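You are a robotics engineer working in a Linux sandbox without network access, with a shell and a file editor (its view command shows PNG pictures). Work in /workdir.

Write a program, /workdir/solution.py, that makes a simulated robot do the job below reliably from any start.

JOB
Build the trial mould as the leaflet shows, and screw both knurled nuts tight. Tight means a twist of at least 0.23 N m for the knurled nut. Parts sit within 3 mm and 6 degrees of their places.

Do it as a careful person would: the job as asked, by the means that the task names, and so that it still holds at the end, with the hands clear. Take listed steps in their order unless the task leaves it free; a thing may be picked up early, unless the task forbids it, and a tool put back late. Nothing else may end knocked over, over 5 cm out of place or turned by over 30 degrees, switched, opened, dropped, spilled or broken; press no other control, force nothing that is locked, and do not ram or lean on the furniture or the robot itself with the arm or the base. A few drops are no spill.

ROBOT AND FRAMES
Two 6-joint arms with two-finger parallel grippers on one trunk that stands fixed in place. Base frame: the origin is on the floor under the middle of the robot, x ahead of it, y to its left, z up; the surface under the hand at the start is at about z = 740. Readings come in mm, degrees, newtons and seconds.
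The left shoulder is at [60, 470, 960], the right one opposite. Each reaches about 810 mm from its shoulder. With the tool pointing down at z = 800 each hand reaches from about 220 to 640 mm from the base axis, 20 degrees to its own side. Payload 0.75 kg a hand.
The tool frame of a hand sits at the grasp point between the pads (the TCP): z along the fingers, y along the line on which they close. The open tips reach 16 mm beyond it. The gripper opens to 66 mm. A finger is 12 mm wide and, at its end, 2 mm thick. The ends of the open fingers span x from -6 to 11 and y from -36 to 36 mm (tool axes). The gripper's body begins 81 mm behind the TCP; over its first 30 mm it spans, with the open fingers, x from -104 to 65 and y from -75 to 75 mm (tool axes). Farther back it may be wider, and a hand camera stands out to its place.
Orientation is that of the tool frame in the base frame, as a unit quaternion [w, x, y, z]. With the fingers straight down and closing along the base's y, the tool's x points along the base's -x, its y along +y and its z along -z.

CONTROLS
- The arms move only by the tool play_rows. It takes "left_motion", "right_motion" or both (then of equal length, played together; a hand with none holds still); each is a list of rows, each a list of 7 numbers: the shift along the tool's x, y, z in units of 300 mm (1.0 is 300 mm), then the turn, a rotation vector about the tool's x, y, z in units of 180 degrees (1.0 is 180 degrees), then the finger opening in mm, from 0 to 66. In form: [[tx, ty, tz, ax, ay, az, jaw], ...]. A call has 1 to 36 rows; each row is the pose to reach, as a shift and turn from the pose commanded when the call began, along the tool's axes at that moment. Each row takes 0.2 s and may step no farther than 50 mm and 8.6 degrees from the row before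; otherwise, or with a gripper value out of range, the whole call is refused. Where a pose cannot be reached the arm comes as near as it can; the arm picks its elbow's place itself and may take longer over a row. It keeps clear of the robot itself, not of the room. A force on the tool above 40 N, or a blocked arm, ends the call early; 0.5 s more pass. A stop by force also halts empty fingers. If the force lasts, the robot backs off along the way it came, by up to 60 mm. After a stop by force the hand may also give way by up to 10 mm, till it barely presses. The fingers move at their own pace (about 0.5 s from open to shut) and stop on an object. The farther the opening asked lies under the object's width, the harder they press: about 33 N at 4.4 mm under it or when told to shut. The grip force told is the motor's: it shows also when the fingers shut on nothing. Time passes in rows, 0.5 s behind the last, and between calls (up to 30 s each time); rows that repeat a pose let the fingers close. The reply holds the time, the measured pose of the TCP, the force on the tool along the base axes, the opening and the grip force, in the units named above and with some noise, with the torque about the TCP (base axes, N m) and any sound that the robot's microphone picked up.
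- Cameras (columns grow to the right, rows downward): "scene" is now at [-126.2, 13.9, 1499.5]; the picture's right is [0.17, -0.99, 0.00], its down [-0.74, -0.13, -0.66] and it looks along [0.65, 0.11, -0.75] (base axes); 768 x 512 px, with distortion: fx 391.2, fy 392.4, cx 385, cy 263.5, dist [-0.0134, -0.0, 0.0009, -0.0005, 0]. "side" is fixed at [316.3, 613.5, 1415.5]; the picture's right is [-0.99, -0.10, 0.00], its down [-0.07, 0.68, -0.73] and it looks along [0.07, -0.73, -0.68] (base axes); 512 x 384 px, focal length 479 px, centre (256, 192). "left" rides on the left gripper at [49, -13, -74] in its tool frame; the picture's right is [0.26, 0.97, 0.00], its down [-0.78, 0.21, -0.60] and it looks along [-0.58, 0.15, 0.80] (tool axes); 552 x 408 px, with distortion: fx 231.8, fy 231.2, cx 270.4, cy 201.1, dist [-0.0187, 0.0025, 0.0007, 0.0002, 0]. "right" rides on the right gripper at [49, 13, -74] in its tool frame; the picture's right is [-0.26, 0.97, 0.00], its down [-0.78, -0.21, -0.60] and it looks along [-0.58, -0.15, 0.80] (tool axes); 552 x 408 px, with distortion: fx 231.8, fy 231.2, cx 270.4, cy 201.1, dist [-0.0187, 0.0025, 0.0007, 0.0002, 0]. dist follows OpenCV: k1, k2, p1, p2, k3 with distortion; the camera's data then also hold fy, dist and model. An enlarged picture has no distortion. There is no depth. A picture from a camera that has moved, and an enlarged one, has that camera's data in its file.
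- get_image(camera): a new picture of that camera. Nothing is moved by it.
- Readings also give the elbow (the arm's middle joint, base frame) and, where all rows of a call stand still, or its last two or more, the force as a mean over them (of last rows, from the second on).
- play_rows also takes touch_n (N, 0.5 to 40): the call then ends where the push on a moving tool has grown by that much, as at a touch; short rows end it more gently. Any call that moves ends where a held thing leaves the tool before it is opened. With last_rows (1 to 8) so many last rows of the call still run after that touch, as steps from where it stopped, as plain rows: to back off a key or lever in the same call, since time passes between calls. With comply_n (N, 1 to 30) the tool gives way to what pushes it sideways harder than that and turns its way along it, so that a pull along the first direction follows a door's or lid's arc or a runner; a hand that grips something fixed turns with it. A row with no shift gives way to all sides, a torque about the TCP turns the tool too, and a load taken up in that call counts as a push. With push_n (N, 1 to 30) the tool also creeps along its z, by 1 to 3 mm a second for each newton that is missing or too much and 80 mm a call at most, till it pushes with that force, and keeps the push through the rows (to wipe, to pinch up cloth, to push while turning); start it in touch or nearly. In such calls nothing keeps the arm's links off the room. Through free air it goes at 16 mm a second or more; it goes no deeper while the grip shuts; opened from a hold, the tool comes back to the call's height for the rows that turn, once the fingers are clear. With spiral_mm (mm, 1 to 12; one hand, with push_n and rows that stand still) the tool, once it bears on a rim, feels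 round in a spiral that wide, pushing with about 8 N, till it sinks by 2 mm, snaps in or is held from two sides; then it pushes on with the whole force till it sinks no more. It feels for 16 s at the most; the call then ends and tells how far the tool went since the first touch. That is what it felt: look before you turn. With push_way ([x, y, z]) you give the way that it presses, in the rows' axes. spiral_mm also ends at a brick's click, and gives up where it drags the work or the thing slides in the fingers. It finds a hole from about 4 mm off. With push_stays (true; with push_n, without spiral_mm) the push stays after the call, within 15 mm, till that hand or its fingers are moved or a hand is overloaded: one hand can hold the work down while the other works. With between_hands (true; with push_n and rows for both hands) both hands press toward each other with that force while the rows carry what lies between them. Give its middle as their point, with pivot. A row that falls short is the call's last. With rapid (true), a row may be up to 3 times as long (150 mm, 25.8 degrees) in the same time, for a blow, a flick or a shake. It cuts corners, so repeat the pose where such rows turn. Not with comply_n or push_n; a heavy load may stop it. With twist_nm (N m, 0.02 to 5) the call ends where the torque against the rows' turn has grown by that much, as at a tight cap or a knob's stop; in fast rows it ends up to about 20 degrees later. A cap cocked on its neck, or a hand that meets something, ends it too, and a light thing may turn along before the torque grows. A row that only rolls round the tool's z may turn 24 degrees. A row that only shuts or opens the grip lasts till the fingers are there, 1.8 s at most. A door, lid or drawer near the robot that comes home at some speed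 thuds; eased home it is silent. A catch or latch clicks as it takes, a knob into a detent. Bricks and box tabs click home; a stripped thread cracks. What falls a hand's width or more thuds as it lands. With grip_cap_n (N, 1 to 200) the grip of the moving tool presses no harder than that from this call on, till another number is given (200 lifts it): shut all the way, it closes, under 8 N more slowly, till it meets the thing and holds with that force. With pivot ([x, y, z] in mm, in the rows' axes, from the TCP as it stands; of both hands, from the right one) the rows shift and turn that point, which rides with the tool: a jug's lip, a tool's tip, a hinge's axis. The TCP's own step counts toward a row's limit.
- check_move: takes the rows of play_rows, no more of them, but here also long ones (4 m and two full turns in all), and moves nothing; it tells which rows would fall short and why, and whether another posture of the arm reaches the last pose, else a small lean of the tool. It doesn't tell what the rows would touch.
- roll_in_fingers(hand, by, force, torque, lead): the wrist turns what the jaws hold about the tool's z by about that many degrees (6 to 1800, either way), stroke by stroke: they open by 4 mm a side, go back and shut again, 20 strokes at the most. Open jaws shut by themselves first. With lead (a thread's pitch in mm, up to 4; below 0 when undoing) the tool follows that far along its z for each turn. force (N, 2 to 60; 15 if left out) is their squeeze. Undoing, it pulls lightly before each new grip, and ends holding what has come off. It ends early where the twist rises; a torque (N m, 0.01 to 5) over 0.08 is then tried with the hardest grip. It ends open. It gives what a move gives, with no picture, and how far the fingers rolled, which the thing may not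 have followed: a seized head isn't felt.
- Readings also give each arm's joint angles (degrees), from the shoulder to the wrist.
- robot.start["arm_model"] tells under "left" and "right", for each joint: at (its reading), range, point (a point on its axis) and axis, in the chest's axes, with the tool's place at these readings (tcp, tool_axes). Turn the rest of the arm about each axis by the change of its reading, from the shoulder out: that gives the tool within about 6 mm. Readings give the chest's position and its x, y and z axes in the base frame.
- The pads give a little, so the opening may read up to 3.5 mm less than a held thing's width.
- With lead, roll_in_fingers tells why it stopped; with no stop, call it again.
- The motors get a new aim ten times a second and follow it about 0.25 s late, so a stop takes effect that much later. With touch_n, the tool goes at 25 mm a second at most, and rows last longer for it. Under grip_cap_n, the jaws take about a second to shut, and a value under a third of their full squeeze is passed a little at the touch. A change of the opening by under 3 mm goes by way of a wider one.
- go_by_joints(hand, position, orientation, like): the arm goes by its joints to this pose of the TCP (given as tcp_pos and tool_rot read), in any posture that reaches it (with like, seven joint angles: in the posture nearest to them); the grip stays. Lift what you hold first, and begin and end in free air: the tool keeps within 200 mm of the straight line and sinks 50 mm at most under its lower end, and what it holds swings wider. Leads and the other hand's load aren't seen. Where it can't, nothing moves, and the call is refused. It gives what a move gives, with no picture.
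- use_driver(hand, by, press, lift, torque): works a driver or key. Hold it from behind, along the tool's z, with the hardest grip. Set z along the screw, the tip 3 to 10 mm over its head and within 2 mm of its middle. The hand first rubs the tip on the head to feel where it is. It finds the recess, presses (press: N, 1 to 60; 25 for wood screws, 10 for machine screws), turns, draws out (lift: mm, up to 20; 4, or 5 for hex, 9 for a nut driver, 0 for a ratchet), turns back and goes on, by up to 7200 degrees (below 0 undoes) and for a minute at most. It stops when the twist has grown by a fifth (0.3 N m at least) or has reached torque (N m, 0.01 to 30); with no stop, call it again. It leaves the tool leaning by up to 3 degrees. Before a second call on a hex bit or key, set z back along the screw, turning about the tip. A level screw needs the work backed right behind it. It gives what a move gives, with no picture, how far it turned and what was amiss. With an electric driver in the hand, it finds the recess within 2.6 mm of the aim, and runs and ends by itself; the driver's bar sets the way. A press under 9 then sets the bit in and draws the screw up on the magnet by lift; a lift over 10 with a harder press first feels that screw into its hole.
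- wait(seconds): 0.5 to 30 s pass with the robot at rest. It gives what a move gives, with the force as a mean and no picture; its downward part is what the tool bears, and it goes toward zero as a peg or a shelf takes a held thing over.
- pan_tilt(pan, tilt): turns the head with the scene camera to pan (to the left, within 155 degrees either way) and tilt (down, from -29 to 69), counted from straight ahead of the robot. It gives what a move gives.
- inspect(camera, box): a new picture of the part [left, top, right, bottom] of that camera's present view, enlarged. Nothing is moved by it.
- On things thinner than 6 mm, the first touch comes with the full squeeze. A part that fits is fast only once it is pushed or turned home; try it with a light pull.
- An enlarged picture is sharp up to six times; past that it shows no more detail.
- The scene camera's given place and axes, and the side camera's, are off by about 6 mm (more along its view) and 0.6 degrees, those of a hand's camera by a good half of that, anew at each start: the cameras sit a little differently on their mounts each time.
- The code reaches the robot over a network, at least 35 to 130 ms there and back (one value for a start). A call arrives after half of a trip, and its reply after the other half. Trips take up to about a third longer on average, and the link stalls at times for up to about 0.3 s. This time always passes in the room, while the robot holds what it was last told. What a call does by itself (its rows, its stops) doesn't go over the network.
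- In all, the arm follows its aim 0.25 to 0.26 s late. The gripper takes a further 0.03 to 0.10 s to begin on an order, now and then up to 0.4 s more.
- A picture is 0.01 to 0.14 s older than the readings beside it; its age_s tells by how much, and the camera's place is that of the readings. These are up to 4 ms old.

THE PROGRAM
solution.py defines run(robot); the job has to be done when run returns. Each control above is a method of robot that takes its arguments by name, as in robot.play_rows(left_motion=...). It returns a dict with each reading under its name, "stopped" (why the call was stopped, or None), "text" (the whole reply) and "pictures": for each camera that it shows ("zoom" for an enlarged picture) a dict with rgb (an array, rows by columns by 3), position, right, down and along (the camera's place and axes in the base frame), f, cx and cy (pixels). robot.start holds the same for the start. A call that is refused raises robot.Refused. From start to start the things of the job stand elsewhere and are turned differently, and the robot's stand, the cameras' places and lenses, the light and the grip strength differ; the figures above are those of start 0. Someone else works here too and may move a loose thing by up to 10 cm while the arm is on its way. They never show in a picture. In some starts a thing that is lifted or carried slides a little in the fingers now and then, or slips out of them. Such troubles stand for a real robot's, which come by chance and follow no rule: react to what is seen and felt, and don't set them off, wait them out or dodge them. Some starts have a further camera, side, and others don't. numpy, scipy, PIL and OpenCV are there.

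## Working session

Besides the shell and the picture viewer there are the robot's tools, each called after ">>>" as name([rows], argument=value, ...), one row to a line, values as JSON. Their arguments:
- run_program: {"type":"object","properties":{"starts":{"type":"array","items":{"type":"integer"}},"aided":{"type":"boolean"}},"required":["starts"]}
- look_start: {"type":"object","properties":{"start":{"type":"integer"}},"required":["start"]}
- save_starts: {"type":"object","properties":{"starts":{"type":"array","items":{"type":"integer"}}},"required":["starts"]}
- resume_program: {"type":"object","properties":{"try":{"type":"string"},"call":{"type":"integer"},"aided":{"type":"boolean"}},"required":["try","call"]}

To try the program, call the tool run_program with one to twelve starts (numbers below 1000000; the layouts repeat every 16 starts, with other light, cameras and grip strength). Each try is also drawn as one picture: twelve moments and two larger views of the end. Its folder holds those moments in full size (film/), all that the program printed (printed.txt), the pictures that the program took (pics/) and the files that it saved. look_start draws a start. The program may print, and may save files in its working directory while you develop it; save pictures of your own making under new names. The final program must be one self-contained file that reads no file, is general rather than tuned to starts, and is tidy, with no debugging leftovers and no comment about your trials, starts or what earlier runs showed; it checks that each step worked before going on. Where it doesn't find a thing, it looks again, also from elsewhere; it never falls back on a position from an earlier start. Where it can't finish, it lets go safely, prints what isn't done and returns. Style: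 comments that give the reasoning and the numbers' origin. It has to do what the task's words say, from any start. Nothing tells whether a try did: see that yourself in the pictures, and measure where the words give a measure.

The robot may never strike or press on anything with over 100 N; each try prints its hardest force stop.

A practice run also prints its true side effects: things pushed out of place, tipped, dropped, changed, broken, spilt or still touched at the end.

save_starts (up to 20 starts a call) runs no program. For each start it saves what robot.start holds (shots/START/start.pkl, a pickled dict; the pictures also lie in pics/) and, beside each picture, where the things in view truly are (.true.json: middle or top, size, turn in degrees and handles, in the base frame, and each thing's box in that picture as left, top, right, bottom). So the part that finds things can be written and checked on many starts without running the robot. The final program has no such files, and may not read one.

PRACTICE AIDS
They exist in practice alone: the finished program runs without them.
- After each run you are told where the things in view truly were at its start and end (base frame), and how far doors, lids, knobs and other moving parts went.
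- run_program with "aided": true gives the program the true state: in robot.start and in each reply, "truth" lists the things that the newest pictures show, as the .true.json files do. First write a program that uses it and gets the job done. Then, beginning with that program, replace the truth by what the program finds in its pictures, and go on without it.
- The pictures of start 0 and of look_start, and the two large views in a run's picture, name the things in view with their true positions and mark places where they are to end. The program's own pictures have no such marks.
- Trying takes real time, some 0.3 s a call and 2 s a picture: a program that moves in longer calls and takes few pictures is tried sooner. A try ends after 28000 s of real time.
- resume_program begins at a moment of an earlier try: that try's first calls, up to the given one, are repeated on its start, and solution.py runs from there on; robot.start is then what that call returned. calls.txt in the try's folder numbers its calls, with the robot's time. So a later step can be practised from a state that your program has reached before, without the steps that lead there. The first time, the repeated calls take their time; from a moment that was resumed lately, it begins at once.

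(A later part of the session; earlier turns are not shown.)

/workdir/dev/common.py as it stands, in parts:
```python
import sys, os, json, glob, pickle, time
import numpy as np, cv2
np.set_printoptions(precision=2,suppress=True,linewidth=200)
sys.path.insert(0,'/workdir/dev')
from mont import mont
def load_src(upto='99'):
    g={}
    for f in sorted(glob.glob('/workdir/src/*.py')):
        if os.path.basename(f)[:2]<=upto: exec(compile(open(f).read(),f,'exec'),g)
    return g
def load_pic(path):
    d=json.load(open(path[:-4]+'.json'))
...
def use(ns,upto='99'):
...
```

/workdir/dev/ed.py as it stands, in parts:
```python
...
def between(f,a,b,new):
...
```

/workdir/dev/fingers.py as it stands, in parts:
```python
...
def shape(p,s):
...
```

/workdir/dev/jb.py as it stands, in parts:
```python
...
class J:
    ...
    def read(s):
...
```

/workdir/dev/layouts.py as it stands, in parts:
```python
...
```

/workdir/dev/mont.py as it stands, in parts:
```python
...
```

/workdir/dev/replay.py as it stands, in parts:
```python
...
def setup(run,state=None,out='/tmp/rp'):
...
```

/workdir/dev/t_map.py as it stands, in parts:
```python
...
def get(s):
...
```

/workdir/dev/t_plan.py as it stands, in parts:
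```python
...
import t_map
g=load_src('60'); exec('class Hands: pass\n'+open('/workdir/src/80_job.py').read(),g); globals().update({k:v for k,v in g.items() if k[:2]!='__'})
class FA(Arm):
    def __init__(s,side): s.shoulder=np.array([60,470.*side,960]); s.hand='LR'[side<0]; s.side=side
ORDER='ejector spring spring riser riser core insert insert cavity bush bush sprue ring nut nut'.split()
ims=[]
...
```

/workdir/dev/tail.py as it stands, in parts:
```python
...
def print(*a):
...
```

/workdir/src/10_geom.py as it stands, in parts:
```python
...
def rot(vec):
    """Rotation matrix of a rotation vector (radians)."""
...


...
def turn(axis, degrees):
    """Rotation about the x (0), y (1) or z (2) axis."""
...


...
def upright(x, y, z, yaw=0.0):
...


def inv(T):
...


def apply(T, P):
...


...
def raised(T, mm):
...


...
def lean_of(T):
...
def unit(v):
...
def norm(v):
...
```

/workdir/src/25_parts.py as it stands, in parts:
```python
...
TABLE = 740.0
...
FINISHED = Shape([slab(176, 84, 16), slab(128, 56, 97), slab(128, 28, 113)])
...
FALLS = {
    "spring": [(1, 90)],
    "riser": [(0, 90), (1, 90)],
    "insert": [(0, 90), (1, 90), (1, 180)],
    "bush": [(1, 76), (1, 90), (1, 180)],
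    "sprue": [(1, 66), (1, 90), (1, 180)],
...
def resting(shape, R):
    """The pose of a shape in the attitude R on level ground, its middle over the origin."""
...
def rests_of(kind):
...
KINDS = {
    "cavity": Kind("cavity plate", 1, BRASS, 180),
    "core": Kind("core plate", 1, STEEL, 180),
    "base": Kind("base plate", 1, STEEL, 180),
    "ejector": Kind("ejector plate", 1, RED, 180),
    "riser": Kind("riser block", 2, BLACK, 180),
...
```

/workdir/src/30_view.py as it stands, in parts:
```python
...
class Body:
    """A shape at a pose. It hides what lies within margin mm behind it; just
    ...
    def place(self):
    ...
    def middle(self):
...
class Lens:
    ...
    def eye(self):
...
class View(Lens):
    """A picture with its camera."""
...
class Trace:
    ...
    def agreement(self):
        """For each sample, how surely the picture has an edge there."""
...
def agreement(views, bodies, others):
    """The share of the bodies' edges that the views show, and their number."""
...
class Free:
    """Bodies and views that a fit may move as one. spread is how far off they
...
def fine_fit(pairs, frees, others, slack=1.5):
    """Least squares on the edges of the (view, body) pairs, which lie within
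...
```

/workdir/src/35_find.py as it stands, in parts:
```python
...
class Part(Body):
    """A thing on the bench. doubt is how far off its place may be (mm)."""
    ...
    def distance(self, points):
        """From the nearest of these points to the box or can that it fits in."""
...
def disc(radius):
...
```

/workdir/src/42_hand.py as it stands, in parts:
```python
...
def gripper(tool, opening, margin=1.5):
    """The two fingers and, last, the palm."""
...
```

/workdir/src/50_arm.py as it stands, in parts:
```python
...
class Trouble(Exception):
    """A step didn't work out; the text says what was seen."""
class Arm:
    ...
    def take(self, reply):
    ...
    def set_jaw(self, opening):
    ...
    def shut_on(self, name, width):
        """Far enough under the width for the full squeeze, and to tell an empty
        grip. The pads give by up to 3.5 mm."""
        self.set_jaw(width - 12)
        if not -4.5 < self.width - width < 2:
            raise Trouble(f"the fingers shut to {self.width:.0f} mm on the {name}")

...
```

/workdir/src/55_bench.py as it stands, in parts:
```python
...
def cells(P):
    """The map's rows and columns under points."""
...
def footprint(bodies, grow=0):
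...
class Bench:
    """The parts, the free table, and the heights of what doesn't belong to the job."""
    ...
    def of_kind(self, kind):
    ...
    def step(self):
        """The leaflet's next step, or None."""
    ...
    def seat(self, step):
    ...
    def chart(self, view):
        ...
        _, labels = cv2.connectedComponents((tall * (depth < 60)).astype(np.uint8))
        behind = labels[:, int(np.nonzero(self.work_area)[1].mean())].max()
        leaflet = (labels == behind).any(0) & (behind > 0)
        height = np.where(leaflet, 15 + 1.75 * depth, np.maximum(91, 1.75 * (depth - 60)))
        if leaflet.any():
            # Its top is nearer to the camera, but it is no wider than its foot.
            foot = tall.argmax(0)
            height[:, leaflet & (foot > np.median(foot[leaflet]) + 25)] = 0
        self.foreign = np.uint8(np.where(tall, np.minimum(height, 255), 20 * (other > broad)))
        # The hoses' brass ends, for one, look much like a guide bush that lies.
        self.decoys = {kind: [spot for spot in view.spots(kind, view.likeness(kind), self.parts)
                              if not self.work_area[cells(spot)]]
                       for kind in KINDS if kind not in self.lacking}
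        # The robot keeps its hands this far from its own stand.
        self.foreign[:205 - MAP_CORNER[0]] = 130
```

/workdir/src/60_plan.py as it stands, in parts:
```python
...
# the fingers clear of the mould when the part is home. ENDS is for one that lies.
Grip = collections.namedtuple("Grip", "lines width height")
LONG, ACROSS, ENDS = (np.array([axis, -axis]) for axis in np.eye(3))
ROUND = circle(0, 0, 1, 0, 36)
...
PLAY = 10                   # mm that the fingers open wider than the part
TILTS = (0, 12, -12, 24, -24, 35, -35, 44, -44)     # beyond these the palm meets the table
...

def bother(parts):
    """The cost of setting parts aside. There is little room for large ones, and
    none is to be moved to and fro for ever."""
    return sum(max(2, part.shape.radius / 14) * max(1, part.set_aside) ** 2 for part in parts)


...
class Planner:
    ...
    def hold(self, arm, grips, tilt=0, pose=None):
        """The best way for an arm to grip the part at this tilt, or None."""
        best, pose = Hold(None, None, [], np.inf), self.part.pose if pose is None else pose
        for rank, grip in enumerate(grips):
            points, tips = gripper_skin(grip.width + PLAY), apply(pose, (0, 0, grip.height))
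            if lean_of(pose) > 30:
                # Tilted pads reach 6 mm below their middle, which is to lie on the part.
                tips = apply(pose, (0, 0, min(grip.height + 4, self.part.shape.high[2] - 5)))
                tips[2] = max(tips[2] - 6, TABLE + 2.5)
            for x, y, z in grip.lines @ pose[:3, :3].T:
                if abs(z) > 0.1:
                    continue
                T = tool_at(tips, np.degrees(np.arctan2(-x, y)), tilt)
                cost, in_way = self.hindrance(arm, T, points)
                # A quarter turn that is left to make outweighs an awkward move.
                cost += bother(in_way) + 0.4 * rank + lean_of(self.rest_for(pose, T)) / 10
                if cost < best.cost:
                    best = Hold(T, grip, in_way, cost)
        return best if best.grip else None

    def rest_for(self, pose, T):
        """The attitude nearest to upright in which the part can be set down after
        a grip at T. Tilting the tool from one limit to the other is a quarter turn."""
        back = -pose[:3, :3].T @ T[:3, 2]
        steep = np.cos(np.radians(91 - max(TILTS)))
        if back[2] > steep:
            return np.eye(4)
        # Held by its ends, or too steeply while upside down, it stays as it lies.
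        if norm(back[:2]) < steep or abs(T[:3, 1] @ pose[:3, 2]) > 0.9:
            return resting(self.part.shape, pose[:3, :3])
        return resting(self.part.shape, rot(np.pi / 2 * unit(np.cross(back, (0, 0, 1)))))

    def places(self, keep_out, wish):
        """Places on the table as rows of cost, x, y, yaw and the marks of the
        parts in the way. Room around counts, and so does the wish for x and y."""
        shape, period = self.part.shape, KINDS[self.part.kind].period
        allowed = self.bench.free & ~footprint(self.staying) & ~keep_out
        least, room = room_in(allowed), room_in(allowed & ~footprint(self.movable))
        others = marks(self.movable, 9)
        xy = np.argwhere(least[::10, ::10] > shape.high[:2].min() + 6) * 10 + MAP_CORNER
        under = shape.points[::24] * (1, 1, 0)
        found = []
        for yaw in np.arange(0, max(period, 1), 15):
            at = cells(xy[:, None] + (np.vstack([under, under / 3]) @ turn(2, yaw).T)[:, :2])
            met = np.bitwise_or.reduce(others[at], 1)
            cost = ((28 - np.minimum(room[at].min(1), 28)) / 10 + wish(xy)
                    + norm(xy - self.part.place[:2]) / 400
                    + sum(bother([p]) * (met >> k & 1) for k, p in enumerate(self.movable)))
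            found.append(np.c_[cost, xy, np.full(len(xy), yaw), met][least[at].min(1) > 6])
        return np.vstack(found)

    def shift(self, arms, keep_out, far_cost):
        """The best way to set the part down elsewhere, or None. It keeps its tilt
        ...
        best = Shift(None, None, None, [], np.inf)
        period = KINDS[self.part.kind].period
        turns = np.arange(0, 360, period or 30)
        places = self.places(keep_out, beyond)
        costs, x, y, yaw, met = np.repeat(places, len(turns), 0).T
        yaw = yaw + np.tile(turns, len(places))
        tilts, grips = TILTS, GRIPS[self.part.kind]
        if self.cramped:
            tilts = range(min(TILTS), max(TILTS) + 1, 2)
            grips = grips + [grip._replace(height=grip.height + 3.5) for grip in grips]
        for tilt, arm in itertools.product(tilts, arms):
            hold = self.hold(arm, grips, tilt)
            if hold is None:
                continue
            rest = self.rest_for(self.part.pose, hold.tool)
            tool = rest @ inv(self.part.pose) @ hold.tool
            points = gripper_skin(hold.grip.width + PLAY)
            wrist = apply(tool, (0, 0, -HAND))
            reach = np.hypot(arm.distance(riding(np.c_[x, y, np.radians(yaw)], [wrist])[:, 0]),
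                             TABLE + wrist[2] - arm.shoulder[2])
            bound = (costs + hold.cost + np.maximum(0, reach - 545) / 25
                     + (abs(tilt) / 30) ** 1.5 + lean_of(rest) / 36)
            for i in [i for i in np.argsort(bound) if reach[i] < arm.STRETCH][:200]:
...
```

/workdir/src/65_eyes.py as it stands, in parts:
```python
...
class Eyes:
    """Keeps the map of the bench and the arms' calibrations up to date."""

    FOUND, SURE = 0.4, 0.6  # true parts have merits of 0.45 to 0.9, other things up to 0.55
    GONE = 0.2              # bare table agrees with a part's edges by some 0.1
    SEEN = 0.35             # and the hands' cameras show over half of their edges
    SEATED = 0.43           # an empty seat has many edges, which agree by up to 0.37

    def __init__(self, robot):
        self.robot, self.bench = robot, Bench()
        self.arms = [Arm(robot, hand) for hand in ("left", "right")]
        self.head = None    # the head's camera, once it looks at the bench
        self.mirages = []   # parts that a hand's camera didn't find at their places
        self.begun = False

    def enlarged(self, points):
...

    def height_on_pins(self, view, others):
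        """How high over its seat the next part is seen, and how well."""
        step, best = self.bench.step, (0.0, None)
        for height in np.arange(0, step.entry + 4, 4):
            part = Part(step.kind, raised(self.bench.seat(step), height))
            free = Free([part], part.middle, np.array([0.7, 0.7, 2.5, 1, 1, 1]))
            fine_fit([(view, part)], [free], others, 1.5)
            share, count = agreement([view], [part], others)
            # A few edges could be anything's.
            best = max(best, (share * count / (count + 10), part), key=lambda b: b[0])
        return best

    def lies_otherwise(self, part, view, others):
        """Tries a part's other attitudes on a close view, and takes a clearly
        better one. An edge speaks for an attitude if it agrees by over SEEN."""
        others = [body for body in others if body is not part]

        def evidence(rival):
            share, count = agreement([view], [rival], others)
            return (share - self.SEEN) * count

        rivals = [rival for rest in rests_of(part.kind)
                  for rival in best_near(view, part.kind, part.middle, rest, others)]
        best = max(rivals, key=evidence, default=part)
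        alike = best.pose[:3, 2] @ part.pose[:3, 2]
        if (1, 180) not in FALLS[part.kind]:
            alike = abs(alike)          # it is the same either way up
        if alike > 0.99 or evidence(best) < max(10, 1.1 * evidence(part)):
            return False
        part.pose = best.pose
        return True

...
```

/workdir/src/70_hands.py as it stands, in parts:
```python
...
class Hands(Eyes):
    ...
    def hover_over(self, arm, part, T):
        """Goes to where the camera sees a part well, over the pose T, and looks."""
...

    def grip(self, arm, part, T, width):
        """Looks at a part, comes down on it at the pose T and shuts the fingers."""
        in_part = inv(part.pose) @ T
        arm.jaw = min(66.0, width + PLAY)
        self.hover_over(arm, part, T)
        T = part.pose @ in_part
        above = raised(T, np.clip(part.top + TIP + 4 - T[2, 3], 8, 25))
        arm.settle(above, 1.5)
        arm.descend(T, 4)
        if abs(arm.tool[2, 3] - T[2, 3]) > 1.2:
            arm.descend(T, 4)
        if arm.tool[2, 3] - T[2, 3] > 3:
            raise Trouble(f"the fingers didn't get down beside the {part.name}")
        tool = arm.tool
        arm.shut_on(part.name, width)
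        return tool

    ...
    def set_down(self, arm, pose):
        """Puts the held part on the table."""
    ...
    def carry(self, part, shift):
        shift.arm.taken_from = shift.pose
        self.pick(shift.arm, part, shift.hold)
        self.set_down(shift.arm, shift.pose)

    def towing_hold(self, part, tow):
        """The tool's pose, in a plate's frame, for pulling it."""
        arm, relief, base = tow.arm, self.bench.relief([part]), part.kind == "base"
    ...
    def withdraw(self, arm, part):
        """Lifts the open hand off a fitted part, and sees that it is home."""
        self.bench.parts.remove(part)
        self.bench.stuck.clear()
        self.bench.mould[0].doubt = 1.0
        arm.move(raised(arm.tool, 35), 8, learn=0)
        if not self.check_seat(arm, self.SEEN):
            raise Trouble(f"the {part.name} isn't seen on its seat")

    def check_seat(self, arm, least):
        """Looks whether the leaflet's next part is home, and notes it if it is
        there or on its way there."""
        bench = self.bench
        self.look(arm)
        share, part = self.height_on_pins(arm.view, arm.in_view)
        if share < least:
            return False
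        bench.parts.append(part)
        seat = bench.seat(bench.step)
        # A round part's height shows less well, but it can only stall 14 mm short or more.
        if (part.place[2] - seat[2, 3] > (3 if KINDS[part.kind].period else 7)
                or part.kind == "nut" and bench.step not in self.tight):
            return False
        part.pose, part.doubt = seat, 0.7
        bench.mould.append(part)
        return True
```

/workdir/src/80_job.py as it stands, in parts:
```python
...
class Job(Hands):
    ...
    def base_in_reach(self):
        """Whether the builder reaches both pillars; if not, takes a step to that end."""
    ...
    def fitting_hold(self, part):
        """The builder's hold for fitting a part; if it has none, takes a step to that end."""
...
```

```bash
cd /workdir && nproc && free -g | head -2 && cat src/30_view.py
```

```text
2
               total        used        free      shared  buff/cache   available
Mem:               3           0           1           0           1           3


# --------------------------------------------------------------------------
# Pictures, and fitting shapes to their edges
# --------------------------------------------------------------------------

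PIXEL_MIDDLE = 0.5          # the cameras count from a pixel's corner, OpenCV from its middle


class Body:
    """A shape at a pose. It hides what lies within margin mm behind it; just
    under zero lets a solid's own front edges, and those it touches, show."""

    def __init__(self, shape, pose, margin=-0.25):
        self.shape, self.pose, self.margin = shape, pose, margin

    @property
    def place(self):
        return self.pose[:3, 3]

    @property
    def middle(self):
        return apply(self.pose, self.shape.middle)


def told_pose(picture):
    """The camera's pose as the robot reports it (rounded, so made square)."""
    u, _, vt = np.linalg.svd(np.c_[picture["right"], picture["down"], picture["along"]])
    return frame(u @ vt, picture["position"])


class Lens:
    """A camera's pose and its mapping of points to pixels."""

    def __init__(self, picture, pose):
        self.pose = pose
        self.f = np.array([picture["f"], picture.get("fy", picture["f"])], float)
        self.centre = np.array([picture["cx"], picture["cy"]], float) - PIXEL_MIDDLE
        self.dist = np.array(picture.get("dist", np.zeros(5)), float)
        self.size = np.array(picture["rgb"].shape[1::-1])

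    @property
    def eye(self):
        return self.pose[:3, 3]

    def project(self, X):
        C = (np.asarray(X, float) - self.eye) @ self.pose[:3, :3]
        z = np.maximum(C[..., 2], 1e-3)
        # Far outside the picture the lens polynomial would fold back into it.
        x, y = np.clip(C[..., 0] / z, -2.5, 2.5), np.clip(C[..., 1] / z, -2.5, 2.5)
        k1, k2, p1, p2, k3 = self.dist
        r2 = x * x + y * y
        k = 1 + r2 * (k1 + r2 * (k2 + r2 * k3))
        xy = np.stack([x * k + 2 * p1 * x * y + p2 * (r2 + 2 * x * x),
                       y * k + p1 * (r2 + 2 * y * y) + 2 * p2 * x * y], -1)
        return xy * self.f + self.centre

    def inside(self, uv, border=2):
        return ((uv >= border) & (uv <= self.size - 1 - border)).all(-1)

    def scale(self, X):
        """Pixels per mm at the points X."""
        return self.f[0] / np.maximum((X - self.eye) @ self.pose[:3, 2], 1.0)


class View(Lens):
    """A picture with its camera."""

    WAYS = 8                # directions of edges that are told apart
    FAINT = 2.0             # grey levels per pixel that count as half an edge

    def __init__(self, picture, pose):
        super().__init__(picture, pose)
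        self.rgb = picture["rgb"]
        self.smooth = cv2.GaussianBlur(self.rgb.astype(np.float32), (0, 0), 0.8)
        self._maps = {}

    def colours(self, uv):
        uv = np.asarray(uv, np.float32)
        flat = uv.reshape(-1, 2)
        # remap takes no more than 32767 rows or columns.
        rows = np.resize(flat, (len(flat) // 1000 + 1, 1000, 2))
        got = cv2.remap(self.smooth, rows, None, cv2.INTER_LINEAR,
                        borderMode=cv2.BORDER_REPLICATE)
        return got.reshape(-1, 3)[:len(flat)].reshape(uv.shape[:-1] + (3,))

    def edge_maps(self, slack):
        """For each direction, how surely an edge runs within slack pixels."""
        if slack not in self._maps:
            if slack == 0:
                gx = cv2.Sobel(self.smooth, cv2.CV_32F, 1, 0) / 8
                gy = cv2.Sobel(self.smooth, cv2.CV_32F, 0, 1) / 8
                xx, xy, yy = (gx * gx).mean(2), (gx * gy).mean(2), (gy * gy).mean(2)
                across = [np.sqrt(np.maximum(
                    xx * np.cos(a) ** 2 + xy * np.sin(2 * a) + yy * np.sin(a) ** 2, 0))
                    for a in np.arange(self.WAYS, dtype=np.float32) * np.pi / self.WAYS]
                maps = [np.maximum(across[i] - 1.5 * across[i - self.WAYS // 2], 0) ** 2
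                        for i in range(self.WAYS)]
                maps = [m / (m + self.FAINT ** 2) for m in maps]
            else:
                disc = cv2.getStructuringElement(cv2.MORPH_ELLIPSE, (2 * slack + 1,) * 2)
                maps = [cv2.GaussianBlur(cv2.dilate(m, disc), (0, 0), 0.6 * slack)
                        for m in self.edge_maps(0)]
            self._maps[slack] = np.array(maps)
        return self._maps[slack]

    def edge_score(self, uv, normals, slack):
        """How surely there are edges at uv that run across these normals."""
        way = np.rint(np.arctan2(normals[..., 1], normals[..., 0])
                      * self.WAYS / np.pi).astype(int) % self.WAYS
        at = np.clip(np.rint(uv).astype(int), 0, self.size - 1)
        return self.edge_maps(slack)[way, at[..., 1], at[..., 0]]

    def edges_near(self, uv, normals, reach):
        """Offsets along the normals, and strengths from 0 to 1, of the four
        clearest edges within reach pixels of each point."""
        steps = np.arange(-reach - 2, reach + 2.5, 1.0)
        along = np.c_[-normals[:, 1], normals[:, 0]]
        line = uv[:, None] + steps[:, None] * normals[:, None]
        profile = sum(self.colours(line + s * along[:, None]) for s in (-1.2, 0, 1.2)) / 3
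        slope = np.sqrt(((profile[:, 2:] - profile[:, :-2]) ** 2).mean(2)) / 2
        a, b, c = slope[:, :-2], slope[:, 1:-1], slope[:, 2:]
        peak = np.where((b >= a) & (b > c), b, 0)
        where = steps[2:-2] + np.clip((c - a) / (2 * (2 * b - a - c) + 1e-6), -0.5, 0.5)
        best = np.argsort(-peak, 1)[:, :4]
        peak = np.take_along_axis(peak, best, 1)
        # Sharpening leaves faint echoes beside a strong edge.
        sure = peak ** 2 / (peak ** 2 + self.FAINT ** 2 + (0.25 * peak[:, :1]) ** 2)
        return np.take_along_axis(where, best, 1), sure


def hidden_by(bodies, X, eye):
    """Which of the points X are hidden from eye by any of the bodies."""
    hidden = np.zeros(len(X), bool)
    if len(X):
        rays, lengths = unit(X - eye), norm(X - eye)
        for body in bodies:
            to = body.middle - eye
            ahead = np.clip(rays @ to, 0, lengths)
            near = norm(to - ahead[:, None] * rays) < body.shape.radius + body.margin + 1
            near &= ~hidden
            if near.any():
                back = inv(body.pose)
                hidden[near] = body.shape.hides(apply(back, X[near]), apply(back, eye),
                                                body.margin)
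    return hidden


class Trace:
    """The edges of a body that a view should show, about 3 pixels apart."""

    def __init__(self, view, body, others):
        self.view, self.body = view, body
        P, T = body.shape.edges(apply(inv(body.pose), view.eye))
        X = apply(body.pose, P)
        uv = view.project(X)
        length = norm(view.project(apply(body.pose, P + Shape.SPACING * T)) - uv)
        length = np.minimum(length, 3.0) * view.inside(uv, 4)
        keep = np.diff(np.floor(np.cumsum(length) / 3.0), prepend=0) > 0
        solid = Body(body.shape, body.pose)
        keep[keep] = ~hidden_by([solid] + [b for b in others if b is not body],
                                X[keep], view.eye)
        self.P, self.T = P[keep], T[keep]

    def __len__(self):
        return len(self.P)

    def pixels(self):
        """The samples' places in space and in the picture, and their normals."""
        X = apply(self.body.pose, self.P)
        uv = self.view.project(X)
        t = unit(self.view.project(apply(self.body.pose, self.P + 0.1 * self.T)) - uv)
        return X, uv, np.c_[t[:, 1], -t[:, 0]]

    def motion(self, about):
        """Pixels moved per mm and per radian of the body's motion: N x 2 x 6."""
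        X, uv, _ = self.pixels()
        J = np.stack([(self.view.project(X + 0.05 * e) - uv) / 0.05 for e in np.eye(3)], -1)
        return np.concatenate([J, np.cross((X - about)[:, None], J)], -1)

    def agreement(self):
        """For each sample, how surely the picture has an edge there."""
        if not len(self):
            return np.zeros(0)
        X, uv, normals = self.pixels()
        # A pixel's blur, and 0.3 mm for the chamfers that the shapes leave out.
        slack = np.hypot(0.9, 0.3 * self.view.scale(X))[:, None]
        where, sure = self.view.edges_near(uv, normals, int(2 * slack.max()) + 1)
        return (sure * np.exp(-0.5 * (where / slack) ** 4)).max(1)


def agreement(views, bodies, others):
    """The share of the bodies' edges that the views show, and their number."""
    found = np.concatenate([[]] + [Trace(v, b, others).agreement()
                                   for v in views for b in bodies])
    return (found.mean() if len(found) else 0.0), len(found)


class Free:
    """Bodies and views that a fit may move as one. spread is how far off they
    may be: three shifts (mm) and three turns (degrees) about a point, along
    the given axes; or a covariance of these, in mm and radians."""

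    def __init__(self, members, about, spread, axes=np.eye(3)):
        self.members, self.about = members, np.array(about, float)
        if np.ndim(spread) == 2:
            self.basis = np.linalg.cholesky(spread)
        else:
            self.basis = np.kron(np.eye(2), axes) * np.r_[spread[:3], np.radians(spread[3:])]
        self.moved = np.zeros(6)        # in units of the spread

    def sign(self, trace):
        return (any(m is trace.body for m in self.members)
                - any(m is trace.view for m in self.members))

    def move(self, by):
        self.moved += by
        step = self.basis @ by
        for member in self.members:
            member.pose = nudged(member.pose, step, self.about)
        self.about = self.about + step[:3]


def coarse_fit(traces, free, slack, tries=3000):
    """Moves free to where most edges agree, out of many poses drawn from
    within twice its spread; slack is the finest step, in pixels."""
    traces = [t for t in traces if len(t)]
    stride = max(1, sum(map(len, traces)) // 400)
    parts = []
    for t in traces:
        _, uv, normals = t.pixels()
        J = free.sign(t) * t.motion(free.about) @ free.basis
        parts.append((t.view, uv[::stride], normals[::stride], J[::stride]))
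    if not parts:
        return
    travel = np.sqrt(np.mean(np.concatenate([J for *_, J in parts]) ** 2, (0, 1)) * 2).max()
    random = np.random.default_rng(0)
    best, width = np.zeros((1, 6)), 2.0
    # Each round keeps the best few, and looks closer around them.
    while True:
        loose = max(slack, min(int(width * travel / 8), 8))
        poses = best[np.arange(tries) % len(best)] + random.uniform(-width, width, (tries, 6))
        poses[:len(best)] = best
        score = sum(view.edge_score(uv + np.einsum("nik,tk->tni", J, poses), normals,
                                    loose).sum(1) for view, uv, normals, J in parts)
        score = score / sum(len(uv) for _, uv, *_ in parts) - 0.002 * (poses ** 2).sum(1)
        best = poses[np.argsort(-score)[:12]]
        if width * travel < 3 * slack:
            break
        width /= 2.5
    free.move(best[0])


def fine_fit(pairs, frees, others, slack=1.5):
    """Least squares on the edges of the (view, body) pairs, which lie within
    about slack mm of their places. Returns the spread that is left, as a
    covariance in units of the frees' own."""
    unknowns = 6 * len(frees)
    weight = np.eye(unknowns)
    for mm in (slack, slack / 2, slack / 4, 0.2):
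        traces = [t for t in (Trace(v, b, others) for v, b in pairs) if len(t)]
        if not traces:
            break
        rows, wheres, sures, widths, noises = [], [], [], [], []
        for t in traces:
            X, uv, normals = t.pixels()
            scale = t.view.scale(X)
            width = np.hypot(0.7, mm * scale)
            where, sure = t.view.edges_near(uv, normals, int(2.5 * np.median(width)) + 2)
            J = np.zeros((len(t), unknowns))
            for i, free in enumerate(frees):
                if free.sign(t):
                    J[:, 6 * i:6 * i + 6] = free.sign(t) * np.einsum(
                        "ni,nik->nk", normals, t.motion(free.about)) @ free.basis
            rows.append(J), wheres.append(where), sures.append(sure), widths.append(width)
            # Neighbouring samples err alike, so each counts as a coarse one.
            noises.append(np.hypot(1.0, 0.4 * scale))
        J, where, sure = np.vstack(rows), np.vstack(wheres), np.vstack(sures)
        width, noise = np.concatenate(widths)[:, None], np.concatenate(noises)
        moved = np.concatenate([f.moved for f in frees])
        step = np.zeros(unknowns)
        for _ in range(8):
            # Each edge found pulls by its chance of being the true one.
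            chance = sure * np.exp(-0.5 * ((where - (J @ step)[:, None]) / width) ** 2)
            total = chance.sum(1) + 1e-9
            aim = (chance * where).sum(1) / total
            w = total / (total + 0.3) / noise ** 2
            weight = (J.T * w) @ J + np.eye(unknowns)
            step = np.linalg.solve(weight, (J.T * w) @ aim - moved)
        for i, free in enumerate(frees):
            free.move(step[6 * i:6 * i + 6])
    return np.linalg.inv(weight)
```

```bash
cd /workdir && cat > dev/t_seat.py <<'E'
# positives and negatives for the seat check, from recorded runs
import sys,os,glob,pickle,base64,copy; sys.path.insert(0,'/workdir/dev')
import numpy as np, replay
run=sys.argv[1]
states=sorted(int(os.path.basename(f)[1:5]) for f in glob.glob('/workdir/runs/%s/s*.z'%run))
start,rec,*more=pickle.load(open('/workdir/runs/%s/rec.pkl'%run,'rb'))
g,r=replay.setup(run,out='/tmp/rp'+run); globals().update({k:v for k,v in g.items() if k[:2]!='__' and k not in('run','print')})
out=[]
for s0,s1 in zip(states,states[1:]):
    a=g['_load'](open('/workdir/runs/%s/s%04d.z'%(run,s0),'rb').read()); J=g['_load'](open('/workdir/runs/%s/s%04d.z'%(run,s1),'rb').read())
    if len(J.bench.mould)!=len(a.bench.mould)+1 or rec[s1-1][0]!='get_image': continue
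    arm=J.builder; pic=rec[s1-1][2]['pictures'][arm.hand]; arm.take(arm.reply)
    out.append((pic,arm.tool@arm.mount,arm.tool,arm.width,[(p.kind,p.pose) for p in J.bench.mould]))
pickle.dump(out,open('/tmp/seat_%s.pkl'%run,'wb')); print(run,len(out))
E
for r in 035_start13 035_start15 035_start17 035_start26 026_start5 026_start9 023_start3 023_start7; do python dev/t_seat.py $r; done
cat > /tmp/t2.py <<'E'
import sys; sys.path.insert(0,'/workdir/dev')
from common import *
g=use(globals()); import collections
res=collections.defaultdict(list)
for f in sorted(glob.glob('/tmp/seat_*.pkl')):
    for pic,pose,tool,w,M in pickle.load(open(f,'rb')):
        v=View(pic,pose); fing=gripper(tool,w)[:2]
        for pos in (1,0):
            E=Eyes.__new__(Eyes); E.bench=b=Bench(); b.mould=[Part(*m) for m in (M[:-1] if pos else M)]; b.parts=list(b.mould)
            if b.step is None: continue
            others=b.mould+fing; sh,p=E.height_on_pins(v,others)
            if p is None: continue
            def ev(B):
                s,c=agreement([v],B,B+fing); return (s-.35)*c
            res[b.step.kind,pos].append((sh,ev(b.mould+[p])-ev(b.mould),p.place[2]-b.seat(b.step)[2,3]))
for k in sorted(res): print(k,' '.join('%d/%d/%d'%(100*a,e,z) for a,e,z in sorted(res[k])))
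E
python /tmp/t2.py
```

```text
035_start13 14
035_start15 14
035_start17 14
035_start26 14
026_start5 14
026_start9 14
023_start3 14
023_start7 14
('bush', 0) 25/-28/16 25/-16/7 26/-14/3 27/-27/27 27/-19/6 27/-14/3 28/0/-2 28/-4/-1 31/4/-1 33/0/0 33/-5/6
('bush', 1) 48/14/0 52/13/1 55/16/1 56/19/1 59/23/1 60/29/0 62/27/0 65/27/0 65/27/0 68/31/0 69/26/0 72/24/-1 73/32/-1 73/33/-1 74/32/-2 75/32/-1
('cavity', 0) 39/-259/20 41/-245/-1 43/-210/-3 44/-250/-2 44/-177/11 48/-188/11 48/-200/12 50/-187/9
('cavity', 1) 81/282/0 84/299/0 86/323/0 86/265/0 87/295/0 87/312/0 87/318/0 88/313/0
('core', 0) 25/-175/5 25/-172/-5 28/-212/8 29/-252/54 32/-194/2 44/-156/-6 46/-154/-1 49/-134/-2
('core', 1) 80/278/0 81/292/0 81/282/0 82/323/0 82/278/1 83/294/0 84/306/0 84/263/0
('ejector', 1) 72/117/0 72/127/0 73/126/0 74/129/0 74/126/0 75/141/0 75/127/0 76/144/0
('insert', 0) 30/-20/23 33/-24/10 36/-17/10 38/-19/10 47/21/-7 47/21/-7 49/13/-6 52/24/-7 63/44/-6 63/60/-6 64/47/-5 65/58/-4 66/63/-5 72/74/-4 77/72/-4 79/75/-4
('insert', 1) 76/64/0 77/61/0 77/63/0 77/69/0 77/62/1 78/70/0 78/64/0 79/64/0 79/63/0 79/66/1 79/74/0 79/68/0 80/75/0 81/71/0 82/77/0 83/77/0
('nut', 0) 20/-20/2 21/-21/-2 21/-12/6 26/-14/14 27/-21/-3 27/-22/-3 27/-18/-4 29/-20/-3 30/-19/-4 32/-14/13 34/-20/-4 35/-29/-3 42/-18/15 47/-17/-8 55/6/13
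('nut', 1) 48/29/0 51/34/0 54/33/0 56/39/0 56/35/0 59/41/0 60/39/1 61/41/0
('ring', 0) 21/-70/17 22/-85/20 22/-27/0 23/-46/4 23/-24/4 23/-61/7 26/-6/0 27/-15/0
('ring', 1) 65/57/0 66/72/0 67/67/0 67/65/0 69/69/0 70/65/0 71/67/0 72/74/0
('riser', 0) 21/-7/20 27/-2/76 30/-27/71 30/-2/80 31/0/75 32/-21/10 32/0/83 37/4/97 50/8/14 51/7/22 53/9/21
('riser', 1) 67/90/0 67/76/0 69/90/0 69/87/0 69/70/0 69/95/0 70/97/0 73/78/0 74/90/0 74/85/0 75/91/0 76/98/0 76/104/0 77/99/0 77/93/0 78/117/0
('spring', 0) 21/-16/3 22/-14/12 22/-15/8 22/-17/2 22/-13/3 22/-14/6 22/-14/6 24/-12/3 24/-15/6 25/-9/-3 25/-10/23 25/-14/4 28/-9/9 29/-8/5 29/-8/2 31/-6/4
('spring', 1) 68/26/1 69/37/0 69/29/2 70/29/1 70/28/0 70/28/2 72/29/2 73/31/2 73/34/1 74/30/1 74/27/0 74/32/2 74/34/1 74/30/2 76/33/2 78/40/0
('sprue', 0) 8/-45/15 8/-36/-1 10/-42/1 11/-35/15 12/-30/12 13/-30/12 13/-29/12 14/-31/16
('sprue', 1) 58/44/2 62/51/1 62/45/2 62/45/0 65/53/0 69/45/-1 69/52/0 70/52/-2
```

```bash
cd /workdir && cat dev/ed.py && cat src/40_kin.py | head -80 && grep -n "Grip(\|shut_on\|\.width" src/*.py | grep -v "^src/60_plan.py:1[0-9]\|^src/60_plan.py:2[0-3]:"
```

```text
def sub(f,a,b):
    s=open(f).read(); assert s.count(a)==1,(f,a,s.count(a)); open(f,'w').write(s.replace(a,b))
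def between(f,a,b,new):
    s=open(f).read(); i=s.index(a); j=s.index(b,i) if b else len(s); open(f,'w').write(s[:i]+new+s[j:])
PA,F,G,A,B,P,Y,H,J,T=['/workdir/'+x for x in 'src/25_parts.py src/35_find.py src/42_hand.py src/50_arm.py src/55_bench.py src/60_plan.py src/65_eyes.py src/70_hands.py src/80_job.py dev/tail.py'.split()]


# --------------------------------------------------------------------------
# The arms' geometry, worked out from robot.start["arm_model"]. Joint angles
# are in degrees and counted as on the right arm: swing, shoulder, elbow,
# forearm roll, wrist, tool roll.
# --------------------------------------------------------------------------

UPPER_ARM, FOREARM, HAND = 305.87, 299.98, 199.75
ELBOW_STRAIGHT = 11.22
TOOL_IN_LINK = np.array([[0, 0, 1], [0, 1, 0], [-1, 0, 0]], float)
DOWN = np.diag([-1.0, 1.0, -1.0])       # the tool upright, closing along y


def forward(shoulder, q):
    """The tool's pose at these joint angles."""
    swing = turn(2, q[0])
    upper = swing @ turn(1, q[1] - 90 + ELBOW_STRAIGHT)
    fore = swing @ turn(1, q[1] + q[2] - 90)
    link = fore @ turn(0, q[3]) @ turn(1, q[4]) @ turn(0, q[5])
    return frame(link @ TOOL_IN_LINK, shoulder + UPPER_ARM * upper[:, 0]
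                 + FOREARM * fore[:, 0] + HAND * link[:, 0])


def stretch(shoulder, T):
    """How far the wrist is from the shoulder; 606 mm is a straight arm."""
    return norm(T[:3, 3] - HAND * T[:3, 2] - shoulder)


def inverse(shoulder, T):
    """The joint angles, elbow up, that come nearest to a pose of the tool."""
    x, y, z = T[:3, 3] - HAND * T[:3, 2] - shoulder
    bend = np.arccos(np.clip((x * x + y * y + z * z - UPPER_ARM ** 2 - FOREARM ** 2)
                             / (2 * UPPER_ARM * FOREARM), -1, 1))
    rise = np.arctan2(z, np.hypot(x, y)) + np.arctan2(
        FOREARM * np.sin(bend), UPPER_ARM + FOREARM * np.cos(bend))
    swing = np.arctan2(y, x)
    fore = turn(2, np.degrees(swing)) @ turn(1, np.degrees(bend - rise))
    M = fore.T @ T[:3, :3] @ TOOL_IN_LINK.T
    q = np.degrees([swing, -rise, bend, np.arctan2(M[1, 0], -M[2, 0]),
                    np.arccos(np.clip(M[0, 0], -1, 1)), np.arctan2(M[0, 1], M[0, 2])])
    return q + [0, 90 - ELBOW_STRAIGHT, ELBOW_STRAIGHT, 0, 0, 0]


def jacobian(shoulder, q):
    """The tool's shift (mm) and turn (radians) per degree of each joint."""
    T = forward(shoulder, q)
    return np.stack([gap(T, forward(shoulder, q + 0.01 * e)) / 0.01 for e in np.eye(6)], 1)
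src/50_arm.py:50:        self.width = reply[self.hand + "_gripper_width"]
src/50_arm.py:78:        return np.vstack([gripper_skin(self.width), apply(self.grip, around)])
src/50_arm.py:190:    def shut_on(self, name, width):
src/50_arm.py:194:        if not -4.5 < self.width - width < 2:
src/50_arm.py:195:            raise Trouble(f"the fingers shut to {self.width:.0f} mm on the {name}")
src/60_plan.py:89:            points, tips = gripper_skin(grip.width + PLAY), apply(pose, (0, 0, grip.height))
src/65_eyes.py:135:        fingers = [Body(OUTLINES[s], upright(0, s * arm.width / 2, 0)) for s in BOTH]
src/65_eyes.py:166:        riding = gripper(tool, arm.width)[:2]
src/70_hands.py:82:        arm.shut_on(part.name, width)
src/70_hands.py:87:        tool = self.grip(arm, part, hold.tool, hold.grip.width)
src/70_hands.py:96:        arm.set_jaw(arm.width + PLAY)
src/70_hands.py:163:        arm.shut_on("pillar", 9.8)
src/70_hands.py:224:        width, idle, twists = GRIPS["nut"][0].width, [], []
src/70_hands.py:232:            arm.shut_on("knurled nut", width)
src/70_hands.py:289:        short = bench.relief([part]).depth(apply(home, gripper_skin(arm.width + PLAY)), 1.5)
src/80_job.py:129:            if arm.held and arm.squeezes and arm.width > arm.jaw + 4:
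```

```bash
cd /workdir && cat > dev/t_mc.py <<'E'
# t_mc.py TAG LAYOUTS: each small part slips at its first lift and rolls somewhere; is there a plan?
import sys; sys.path.insert(0,'/workdir/dev')
from common import *
import t_map, copy
g=load_src('60'); exec('class Hands: pass\n'+open('/workdir/src/80_job.py').read(),g); globals().update({k:v for k,v in g.items() if k[:2]!='__'})
class FA(Arm):
    def __init__(s,side): s.shoulder=np.array([60,470.*side,960]); s.hand='LR'[side<0]; s.side=side
ORDER='ejector spring spring riser riser core insert insert cavity bush bush sprue ring nut nut'.split()
class F(Job):
    def __init__(s,b): s.bench=b; s.arms=[FA(1),FA(-1)]; s.log=[]; s.mirages=[]
    def carry(s,p,sh):
        s.log.append('%s%s(%d>%d,%.0f%s)'%(sh.arm.hand,p.kind[:2],round(180-lean_of(sh.hold.tool)),round(lean_of(sh.pose)),sh.cost,'*' if getattr(sh.hold.grip,'slack',0) else ''))
        p.pose=sh.pose
    def tow(s,p,t): p.pose=t.poses[-1]
only=os.environ.get('ONLY','').split()
for s in map(int,sys.argv[1:]):
    b0,v=t_map.get(s); b=Bench(); b.__dict__.update(b0.__dict__); b.parts=[Part(p.kind,p.pose) for p in b.parts]; b.stuck=[]; b.mould=b.of_kind('base'); J=F(b)
    f='/tmp/mc%d.pkl'%s
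    if not os.path.exists(f):
        for i in range(15):
            if J.base_in_reach(): break
        snaps=[]
        for k in ORDER:
            p=min([q for q in b.loose if q.kind==k],key=lambda q:J.builder.distance(q.place))
            if k in FALLS:
                for rep in range(2):
                    rng=np.random.default_rng([s,len(snaps)])
                    rests=rests_of(k); r=rests[1+rng.integers(len(rests)-1)]; yaw=rng.uniform(0,360)
                    d=min(130,rng.exponential(50 if KINDS[k].period==0 else 20)); a=rng.uniform(0,6.28)
                    bar=(b.foreign>0)|footprint([q for q in b.parts if q is not p]); pose=None
                    for t in np.arange(0,d+1,2):
                        T=upright(*(p.place[:2]+t*np.array([np.cos(a),np.sin(a)])),TABLE,yaw)@r
                        if bar[cells(apply(T,p.shape.corners))].any(): break
                        pose=T
                    if pose is not None: snaps.append(([(q.kind,q.pose) for q in b.parts if q is not p],k,pose,J.arms.index(J.builder),len(b.parts)))
            for i in range(9):
                if J.fitting_hold(p): break
            b.parts.remove(p); b.stuck.clear()
        pickle.dump(snaps,open(f,'wb'))
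    for n,(L,k,pose,bi,_) in enumerate(pickle.load(open(f,'rb'))):
        if only and '%d.%d'%(s,n) not in only: continue
        p=Part(k,pose); b.parts=[Part(*l) for l in L]+[p]; b.stuck=[]; base=b.of_kind('base')[0]
        b.finished=Body(FINISHED,base.pose); b.mould=[base]
        if ORDER.index(k)>5: m=Part('base',base.pose); m.shape=FINISHED; b.parts.append(m); b.mould.append(m)
        J.builder=J.arms[bi]; J.log=[]; t0=time.time(); res='ok'
        try:
            for i in range(10):
                if J.fitting_hold(p): break
            else: res='LOOP'
        except Trouble as e: res='FAIL'
        print('%d.%d'%(s,n),res,k,round(lean_of(pose)),pose[:2,3].round(),'d %d'%min(a.distance(pose[:2,3]) for a in J.arms),'%.0fs'%(time.time()-t0),' '.join(J.log),flush=True)
E
export OMP_NUM_THREADS=1 OPENBLAS_NUM_THREADS=1; (timeout 570 python dev/t_mc.py 0 1 2 3 4 5 > /tmp/mcA0.txt 2>&1 &  timeout 570 python dev/t_mc.py 6 7 8 9 10 11 > /tmp/mcA1.txt 2>&1; wait); cat /tmp/mcA?.txt | cut -d' ' -f2 | sort | uniq -c; grep -hv " ok " /tmp/mcA?.txt | cut -c1-130
```

```text
      8 FAIL
      3 LOOP
     66 ok
0.0 FAIL spring 90 [ 371. -201.] d 410 2s 
0.14 LOOP bush 90 [ 494. -295.] d 467 35s Rnu(12>0,1) Rbu(0>90,29) Rbu(0>90,29) Rbu(0>90,29) Rbu(0>90,29) Rbu(0>90,29) Rbu(0>90,29
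0.16 FAIL sprue 66 [ 499. -329.] d 460 1s 
0.17 FAIL sprue 66 [ 421. -256.] d 419 1s 
0.18 FAIL nut 51 [257.   8.] d 502 1s 
0.20 LOOP nut 180 [ 493. -259.] d 481 135s Rnu(12>180,30) Rnu(12>180,30) Rnu(12>180,30) Rnu(12>180,30) Rnu(12>180,30) Rnu(12>180,3
6.14 FAIL bush 180 [669. -83.] d 721 2s 
7.2 FAIL spring 90 [641. -56.] d 713 1s 
7.3 FAIL spring 90 [608.  11.] d 714 1s 
7.17 FAIL sprue 66 [ 238. -276.] d 263 1s 
7.19 LOOP nut 90 [ 580. -224.] d 575 3s Rnu(12>90,13) Lnu(0>90,12) Lnu(0>90,11) Lnu(0>90,11) Lnu(0>90,11) Lnu(0>90,11) Lnu(0>90,11
```

```bash
cd /workdir && cat > /tmp/e1.py <<'E'
import sys; sys.path.insert(0,'dev'); from ed import *
# --- seat check
sub(Y,'''    SEATED = 0.43           # an empty seat has many edges, which agree by up to 0.37
''','''    SEATED = 10             # the evidence that an empty seat's many edges give at most
''')
between(Y,'    def height_on_pins','    def lies_otherwise','''    def evidence(self, view, bodies, others):
        """An edge speaks for bodies being where they are if it agrees by over SEEN."""
        share, count = agreement([view], bodies, others)
        return (share - self.SEEN) * count

    def height_on_pins(self, view, others):
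        """The next part as it is seen on or over its seat, and by how much the
        mould shows better with it than without."""
        step, mould, best = self.bench.step, self.bench.mould, (-np.inf, None)
        seat, without = self.bench.seat(step), self.evidence(view, mould, others)
        for height in np.arange(0, step.entry + 4, 4):
            part = Part(step.kind, raised(seat, height))
            free = Free([part], part.middle, np.array([0.7, 0.7, 2.5, 1, 1, 1]))
            fine_fit([(view, part)], [free], others, 1.5)
            # Sunk into its seat, it would only borrow the edges of a pocket.
            if part.place[2] > seat[2, 3] - 3:
                gain = self.evidence(view, mould + [part], others + [part]) - without
                best = max(best, (gain, part), key=lambda b: b[0])
        return best

''')
between(Y,'''        """Tries a part's other attitudes''','''        rivals = [rival''','''        """Tries a part's other attitudes on a close view, and takes a clearly better one."""
        others = [body for body in others if body is not part]

        def evidence(rival):
            return self.evidence(view, [rival], others)

''')
sub(H,'''        if not self.check_seat(arm, self.SEEN):''','''        if not self.check_seat(arm, 0):''')
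sub(H,'''        share, part = self.height_on_pins(arm.view, arm.in_view)
        if share < least:''','''        evidence, part = self.height_on_pins(arm.view, arm.in_view)
        if evidence < least:''')
# --- hoses
sub(B,'''        self.foreign = np.uint8(np.where(tall, np.minimum(height, 255), 20 * (other > broad)))
''','''        # A hose is 8 mm thick, and its ends twice that.
        flat = np.uint8(other > broad)
        flat = 8 * (flat + cv2.morphologyEx(flat, cv2.MORPH_OPEN, disc(7)))
        self.foreign = np.uint8(np.where(tall, np.minimum(height, 255), flat))
''')
# --- rough grips
sub(P,'''Grip = collections.namedtuple("Grip", "lines width height")''','''# A grip with slack may come out narrower by that much.
Grip = collections.namedtuple("Grip", "lines width height slack", defaults=[0])''')
sub(P,'''def bother(parts):''','''def rough_grip(part):
    """For a part that lies askew to every grip in reach: about its middle, from
    any side. It turns till it is flat between the pads, or wedges as it is."""
    width = 2 * norm((apply(part.pose, part.shape.corners) - part.middle)[:, :2]).max()
    return Grip(ROUND[::2] @ part.pose[:3, :3], width, part.shape.middle[2] - 4, width / 2)


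def bother(parts):''')
sub(P,'''                cost += bother(in_way) + 0.4 * rank + lean_of(self.rest_for(pose, T)) / 10
''','''                cost += (bother(in_way) + 0.4 * rank + 5 * bool(grip.slack)
                         + lean_of(self.rest_for(pose, T, grip)) / 10)
''')
between(P,'    def rest_for','    def places','''    def rest_for(self, pose, T, grip):
        """The attitude nearest to upright in which the part can be set down after
        a grip at T. Tilting the tool from one limit to the other is a quarter turn."""
        back = -pose[:3, :3].T @ T[:3, 2]
        steep = np.cos(np.radians(91 - max(TILTS)))
        if back[2] > steep and not grip.slack:
            return np.eye(4)
        # Held roughly, by its ends, or too steeply while upside down, it stays as it lies.
        if grip.slack or norm(back[:2]) < steep or abs(T[:3, 1] @ pose[:3, 2]) > 0.9:
            return resting(self.part.shape, pose[:3, :3])
        return resting(self.part.shape, rot(np.pi / 2 * unit(np.cross(back, (0, 0, 1)))))

''')
sub(P,'''            rest = self.rest_for(self.part.pose, hold.tool)''','''            rest = self.rest_for(self.part.pose, hold.tool, hold.grip)''')
sub(P,'''            tilts = range(min(TILTS), max(TILTS) + 1, 2)
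            grips = grips + [grip._replace(height=grip.height + 3.5) for grip in grips]
''','''            # With the camera underneath, the palm meets the table only at 53 degrees.
            tilts = range(-52, 53, 2)
            grips = grips + [grip._replace(height=grip.height + 3.5) for grip in grips]
            grips += [grip for grip in [rough_grip(self.part)] if grip.width + PLAY <= 66]
''')
sub(A,'''    def shut_on(self, name, width):''','''    def shut_on(self, name, width, slack=0):''')
sub(A,'''        self.set_jaw(width - 12)
        if not -4.5 < self.width - width < 2:''','''        self.set_jaw(width - slack - 12)
        if not -4.5 - slack < self.width - width < 2:''')
sub(H,'''    def grip(self, arm, part, T, width):
        """Looks at a part, comes down on it at the pose T and shuts the fingers."""
        in_part = inv(part.pose) @ T
        arm.jaw = min(66.0, width + PLAY)
        self.hover_over(arm, part, T)''','''    def grip(self, arm, part, hold):
        """Looks at a part, comes down on it and shuts the fingers."""
        in_part = inv(part.pose) @ hold.tool
        arm.jaw = min(66.0, hold.grip.width + PLAY)
        self.hover_over(arm, part, hold.tool)''')
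sub(H,'''        arm.shut_on(part.name, width)''','''        arm.shut_on(part.name, hold.grip.width, hold.grip.slack)''')
sub(H,'''        tool = self.grip(arm, part, hold.tool, hold.grip.width)''','''        tool = self.grip(arm, part, hold)''')
sub(H,'''        self.set_down(shift.arm, shift.pose)
''','''        self.set_down(shift.arm, shift.pose)
        if shift.hold.grip.slack:
            raise Trouble(f"the {part.name} may have turned in a rough grip")
''')
E
python /tmp/e1.py; grep -n "def circle" -A6 src/*.py
export OMP_NUM_THREADS=1 OPENBLAS_NUM_THREADS=1; ONLY="0.0 0.14 0.16 0.17 0.18 6.14 7.2 7.3 7.17 7.19" timeout 500 python dev/t_mc.py 0 6 7 | cut -c1-170
```

```text
src/20_shape.py:15:def circle(x, y, r, z, n):
src/20_shape.py-16-    a = np.arange(n) * 2 * np.pi / n
src/20_shape.py-17-    return np.c_[x + r * np.cos(a), y + r * np.sin(a), np.full(n, z)]
src/20_shape.py-18-
src/20_shape.py-19-
src/20_shape.py-20-class Shape:
src/20_shape.py-21-    """Blocks (two rectangles, joined) and turned pieces (x, y, [(r, z), ...]
0.0 FAIL spring 90 [ 371. -201.] d 410 5s 
0.14 LOOP bush 90 [ 494. -295.] d 467 24s Rnu(12>0,1) Rbu(0>90,29) Rbu(0>90,29) Rbu(0>90,29) Rbu(0>90,29) Rbu(0>90,29) Rbu(0>90,29) Rbu(0>90,29) Rbu(0>90,29) Rbu(0>90,29)
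0.16 ok sprue 66 [ 499. -329.] d 460 10s Rsp(4>66,16*) Rsp(35>0,3)
0.17 ok sprue 66 [ 421. -256.] d 419 10s Rsp(6>66,16*) Rsp(24>0,3)
0.18 ok nut 51 [257.   8.] d 502 13s Lnu(18>51,15*) Lnu(24>0,2)
6.14 FAIL bush 180 [669. -83.] d 721 2s 
7.2 FAIL spring 90 [641. -56.] d 713 1s 
7.3 FAIL spring 90 [608.  11.] d 714 1s 
7.17 ok sprue 66 [ 238. -276.] d 263 3s Rsp(38>66,19*) Lsp(24>0,3)
7.19 LOOP nut 90 [ 580. -224.] d 575 3s Rnu(12>90,13) Lnu(0>90,12) Lnu(0>90,11) Lnu(0>90,11) Lnu(0>90,11) Lnu(0>90,11) Lnu(0>90,11) Lnu(0>90,11) Lnu(0>90,11) Lnu(0>90,11)
```

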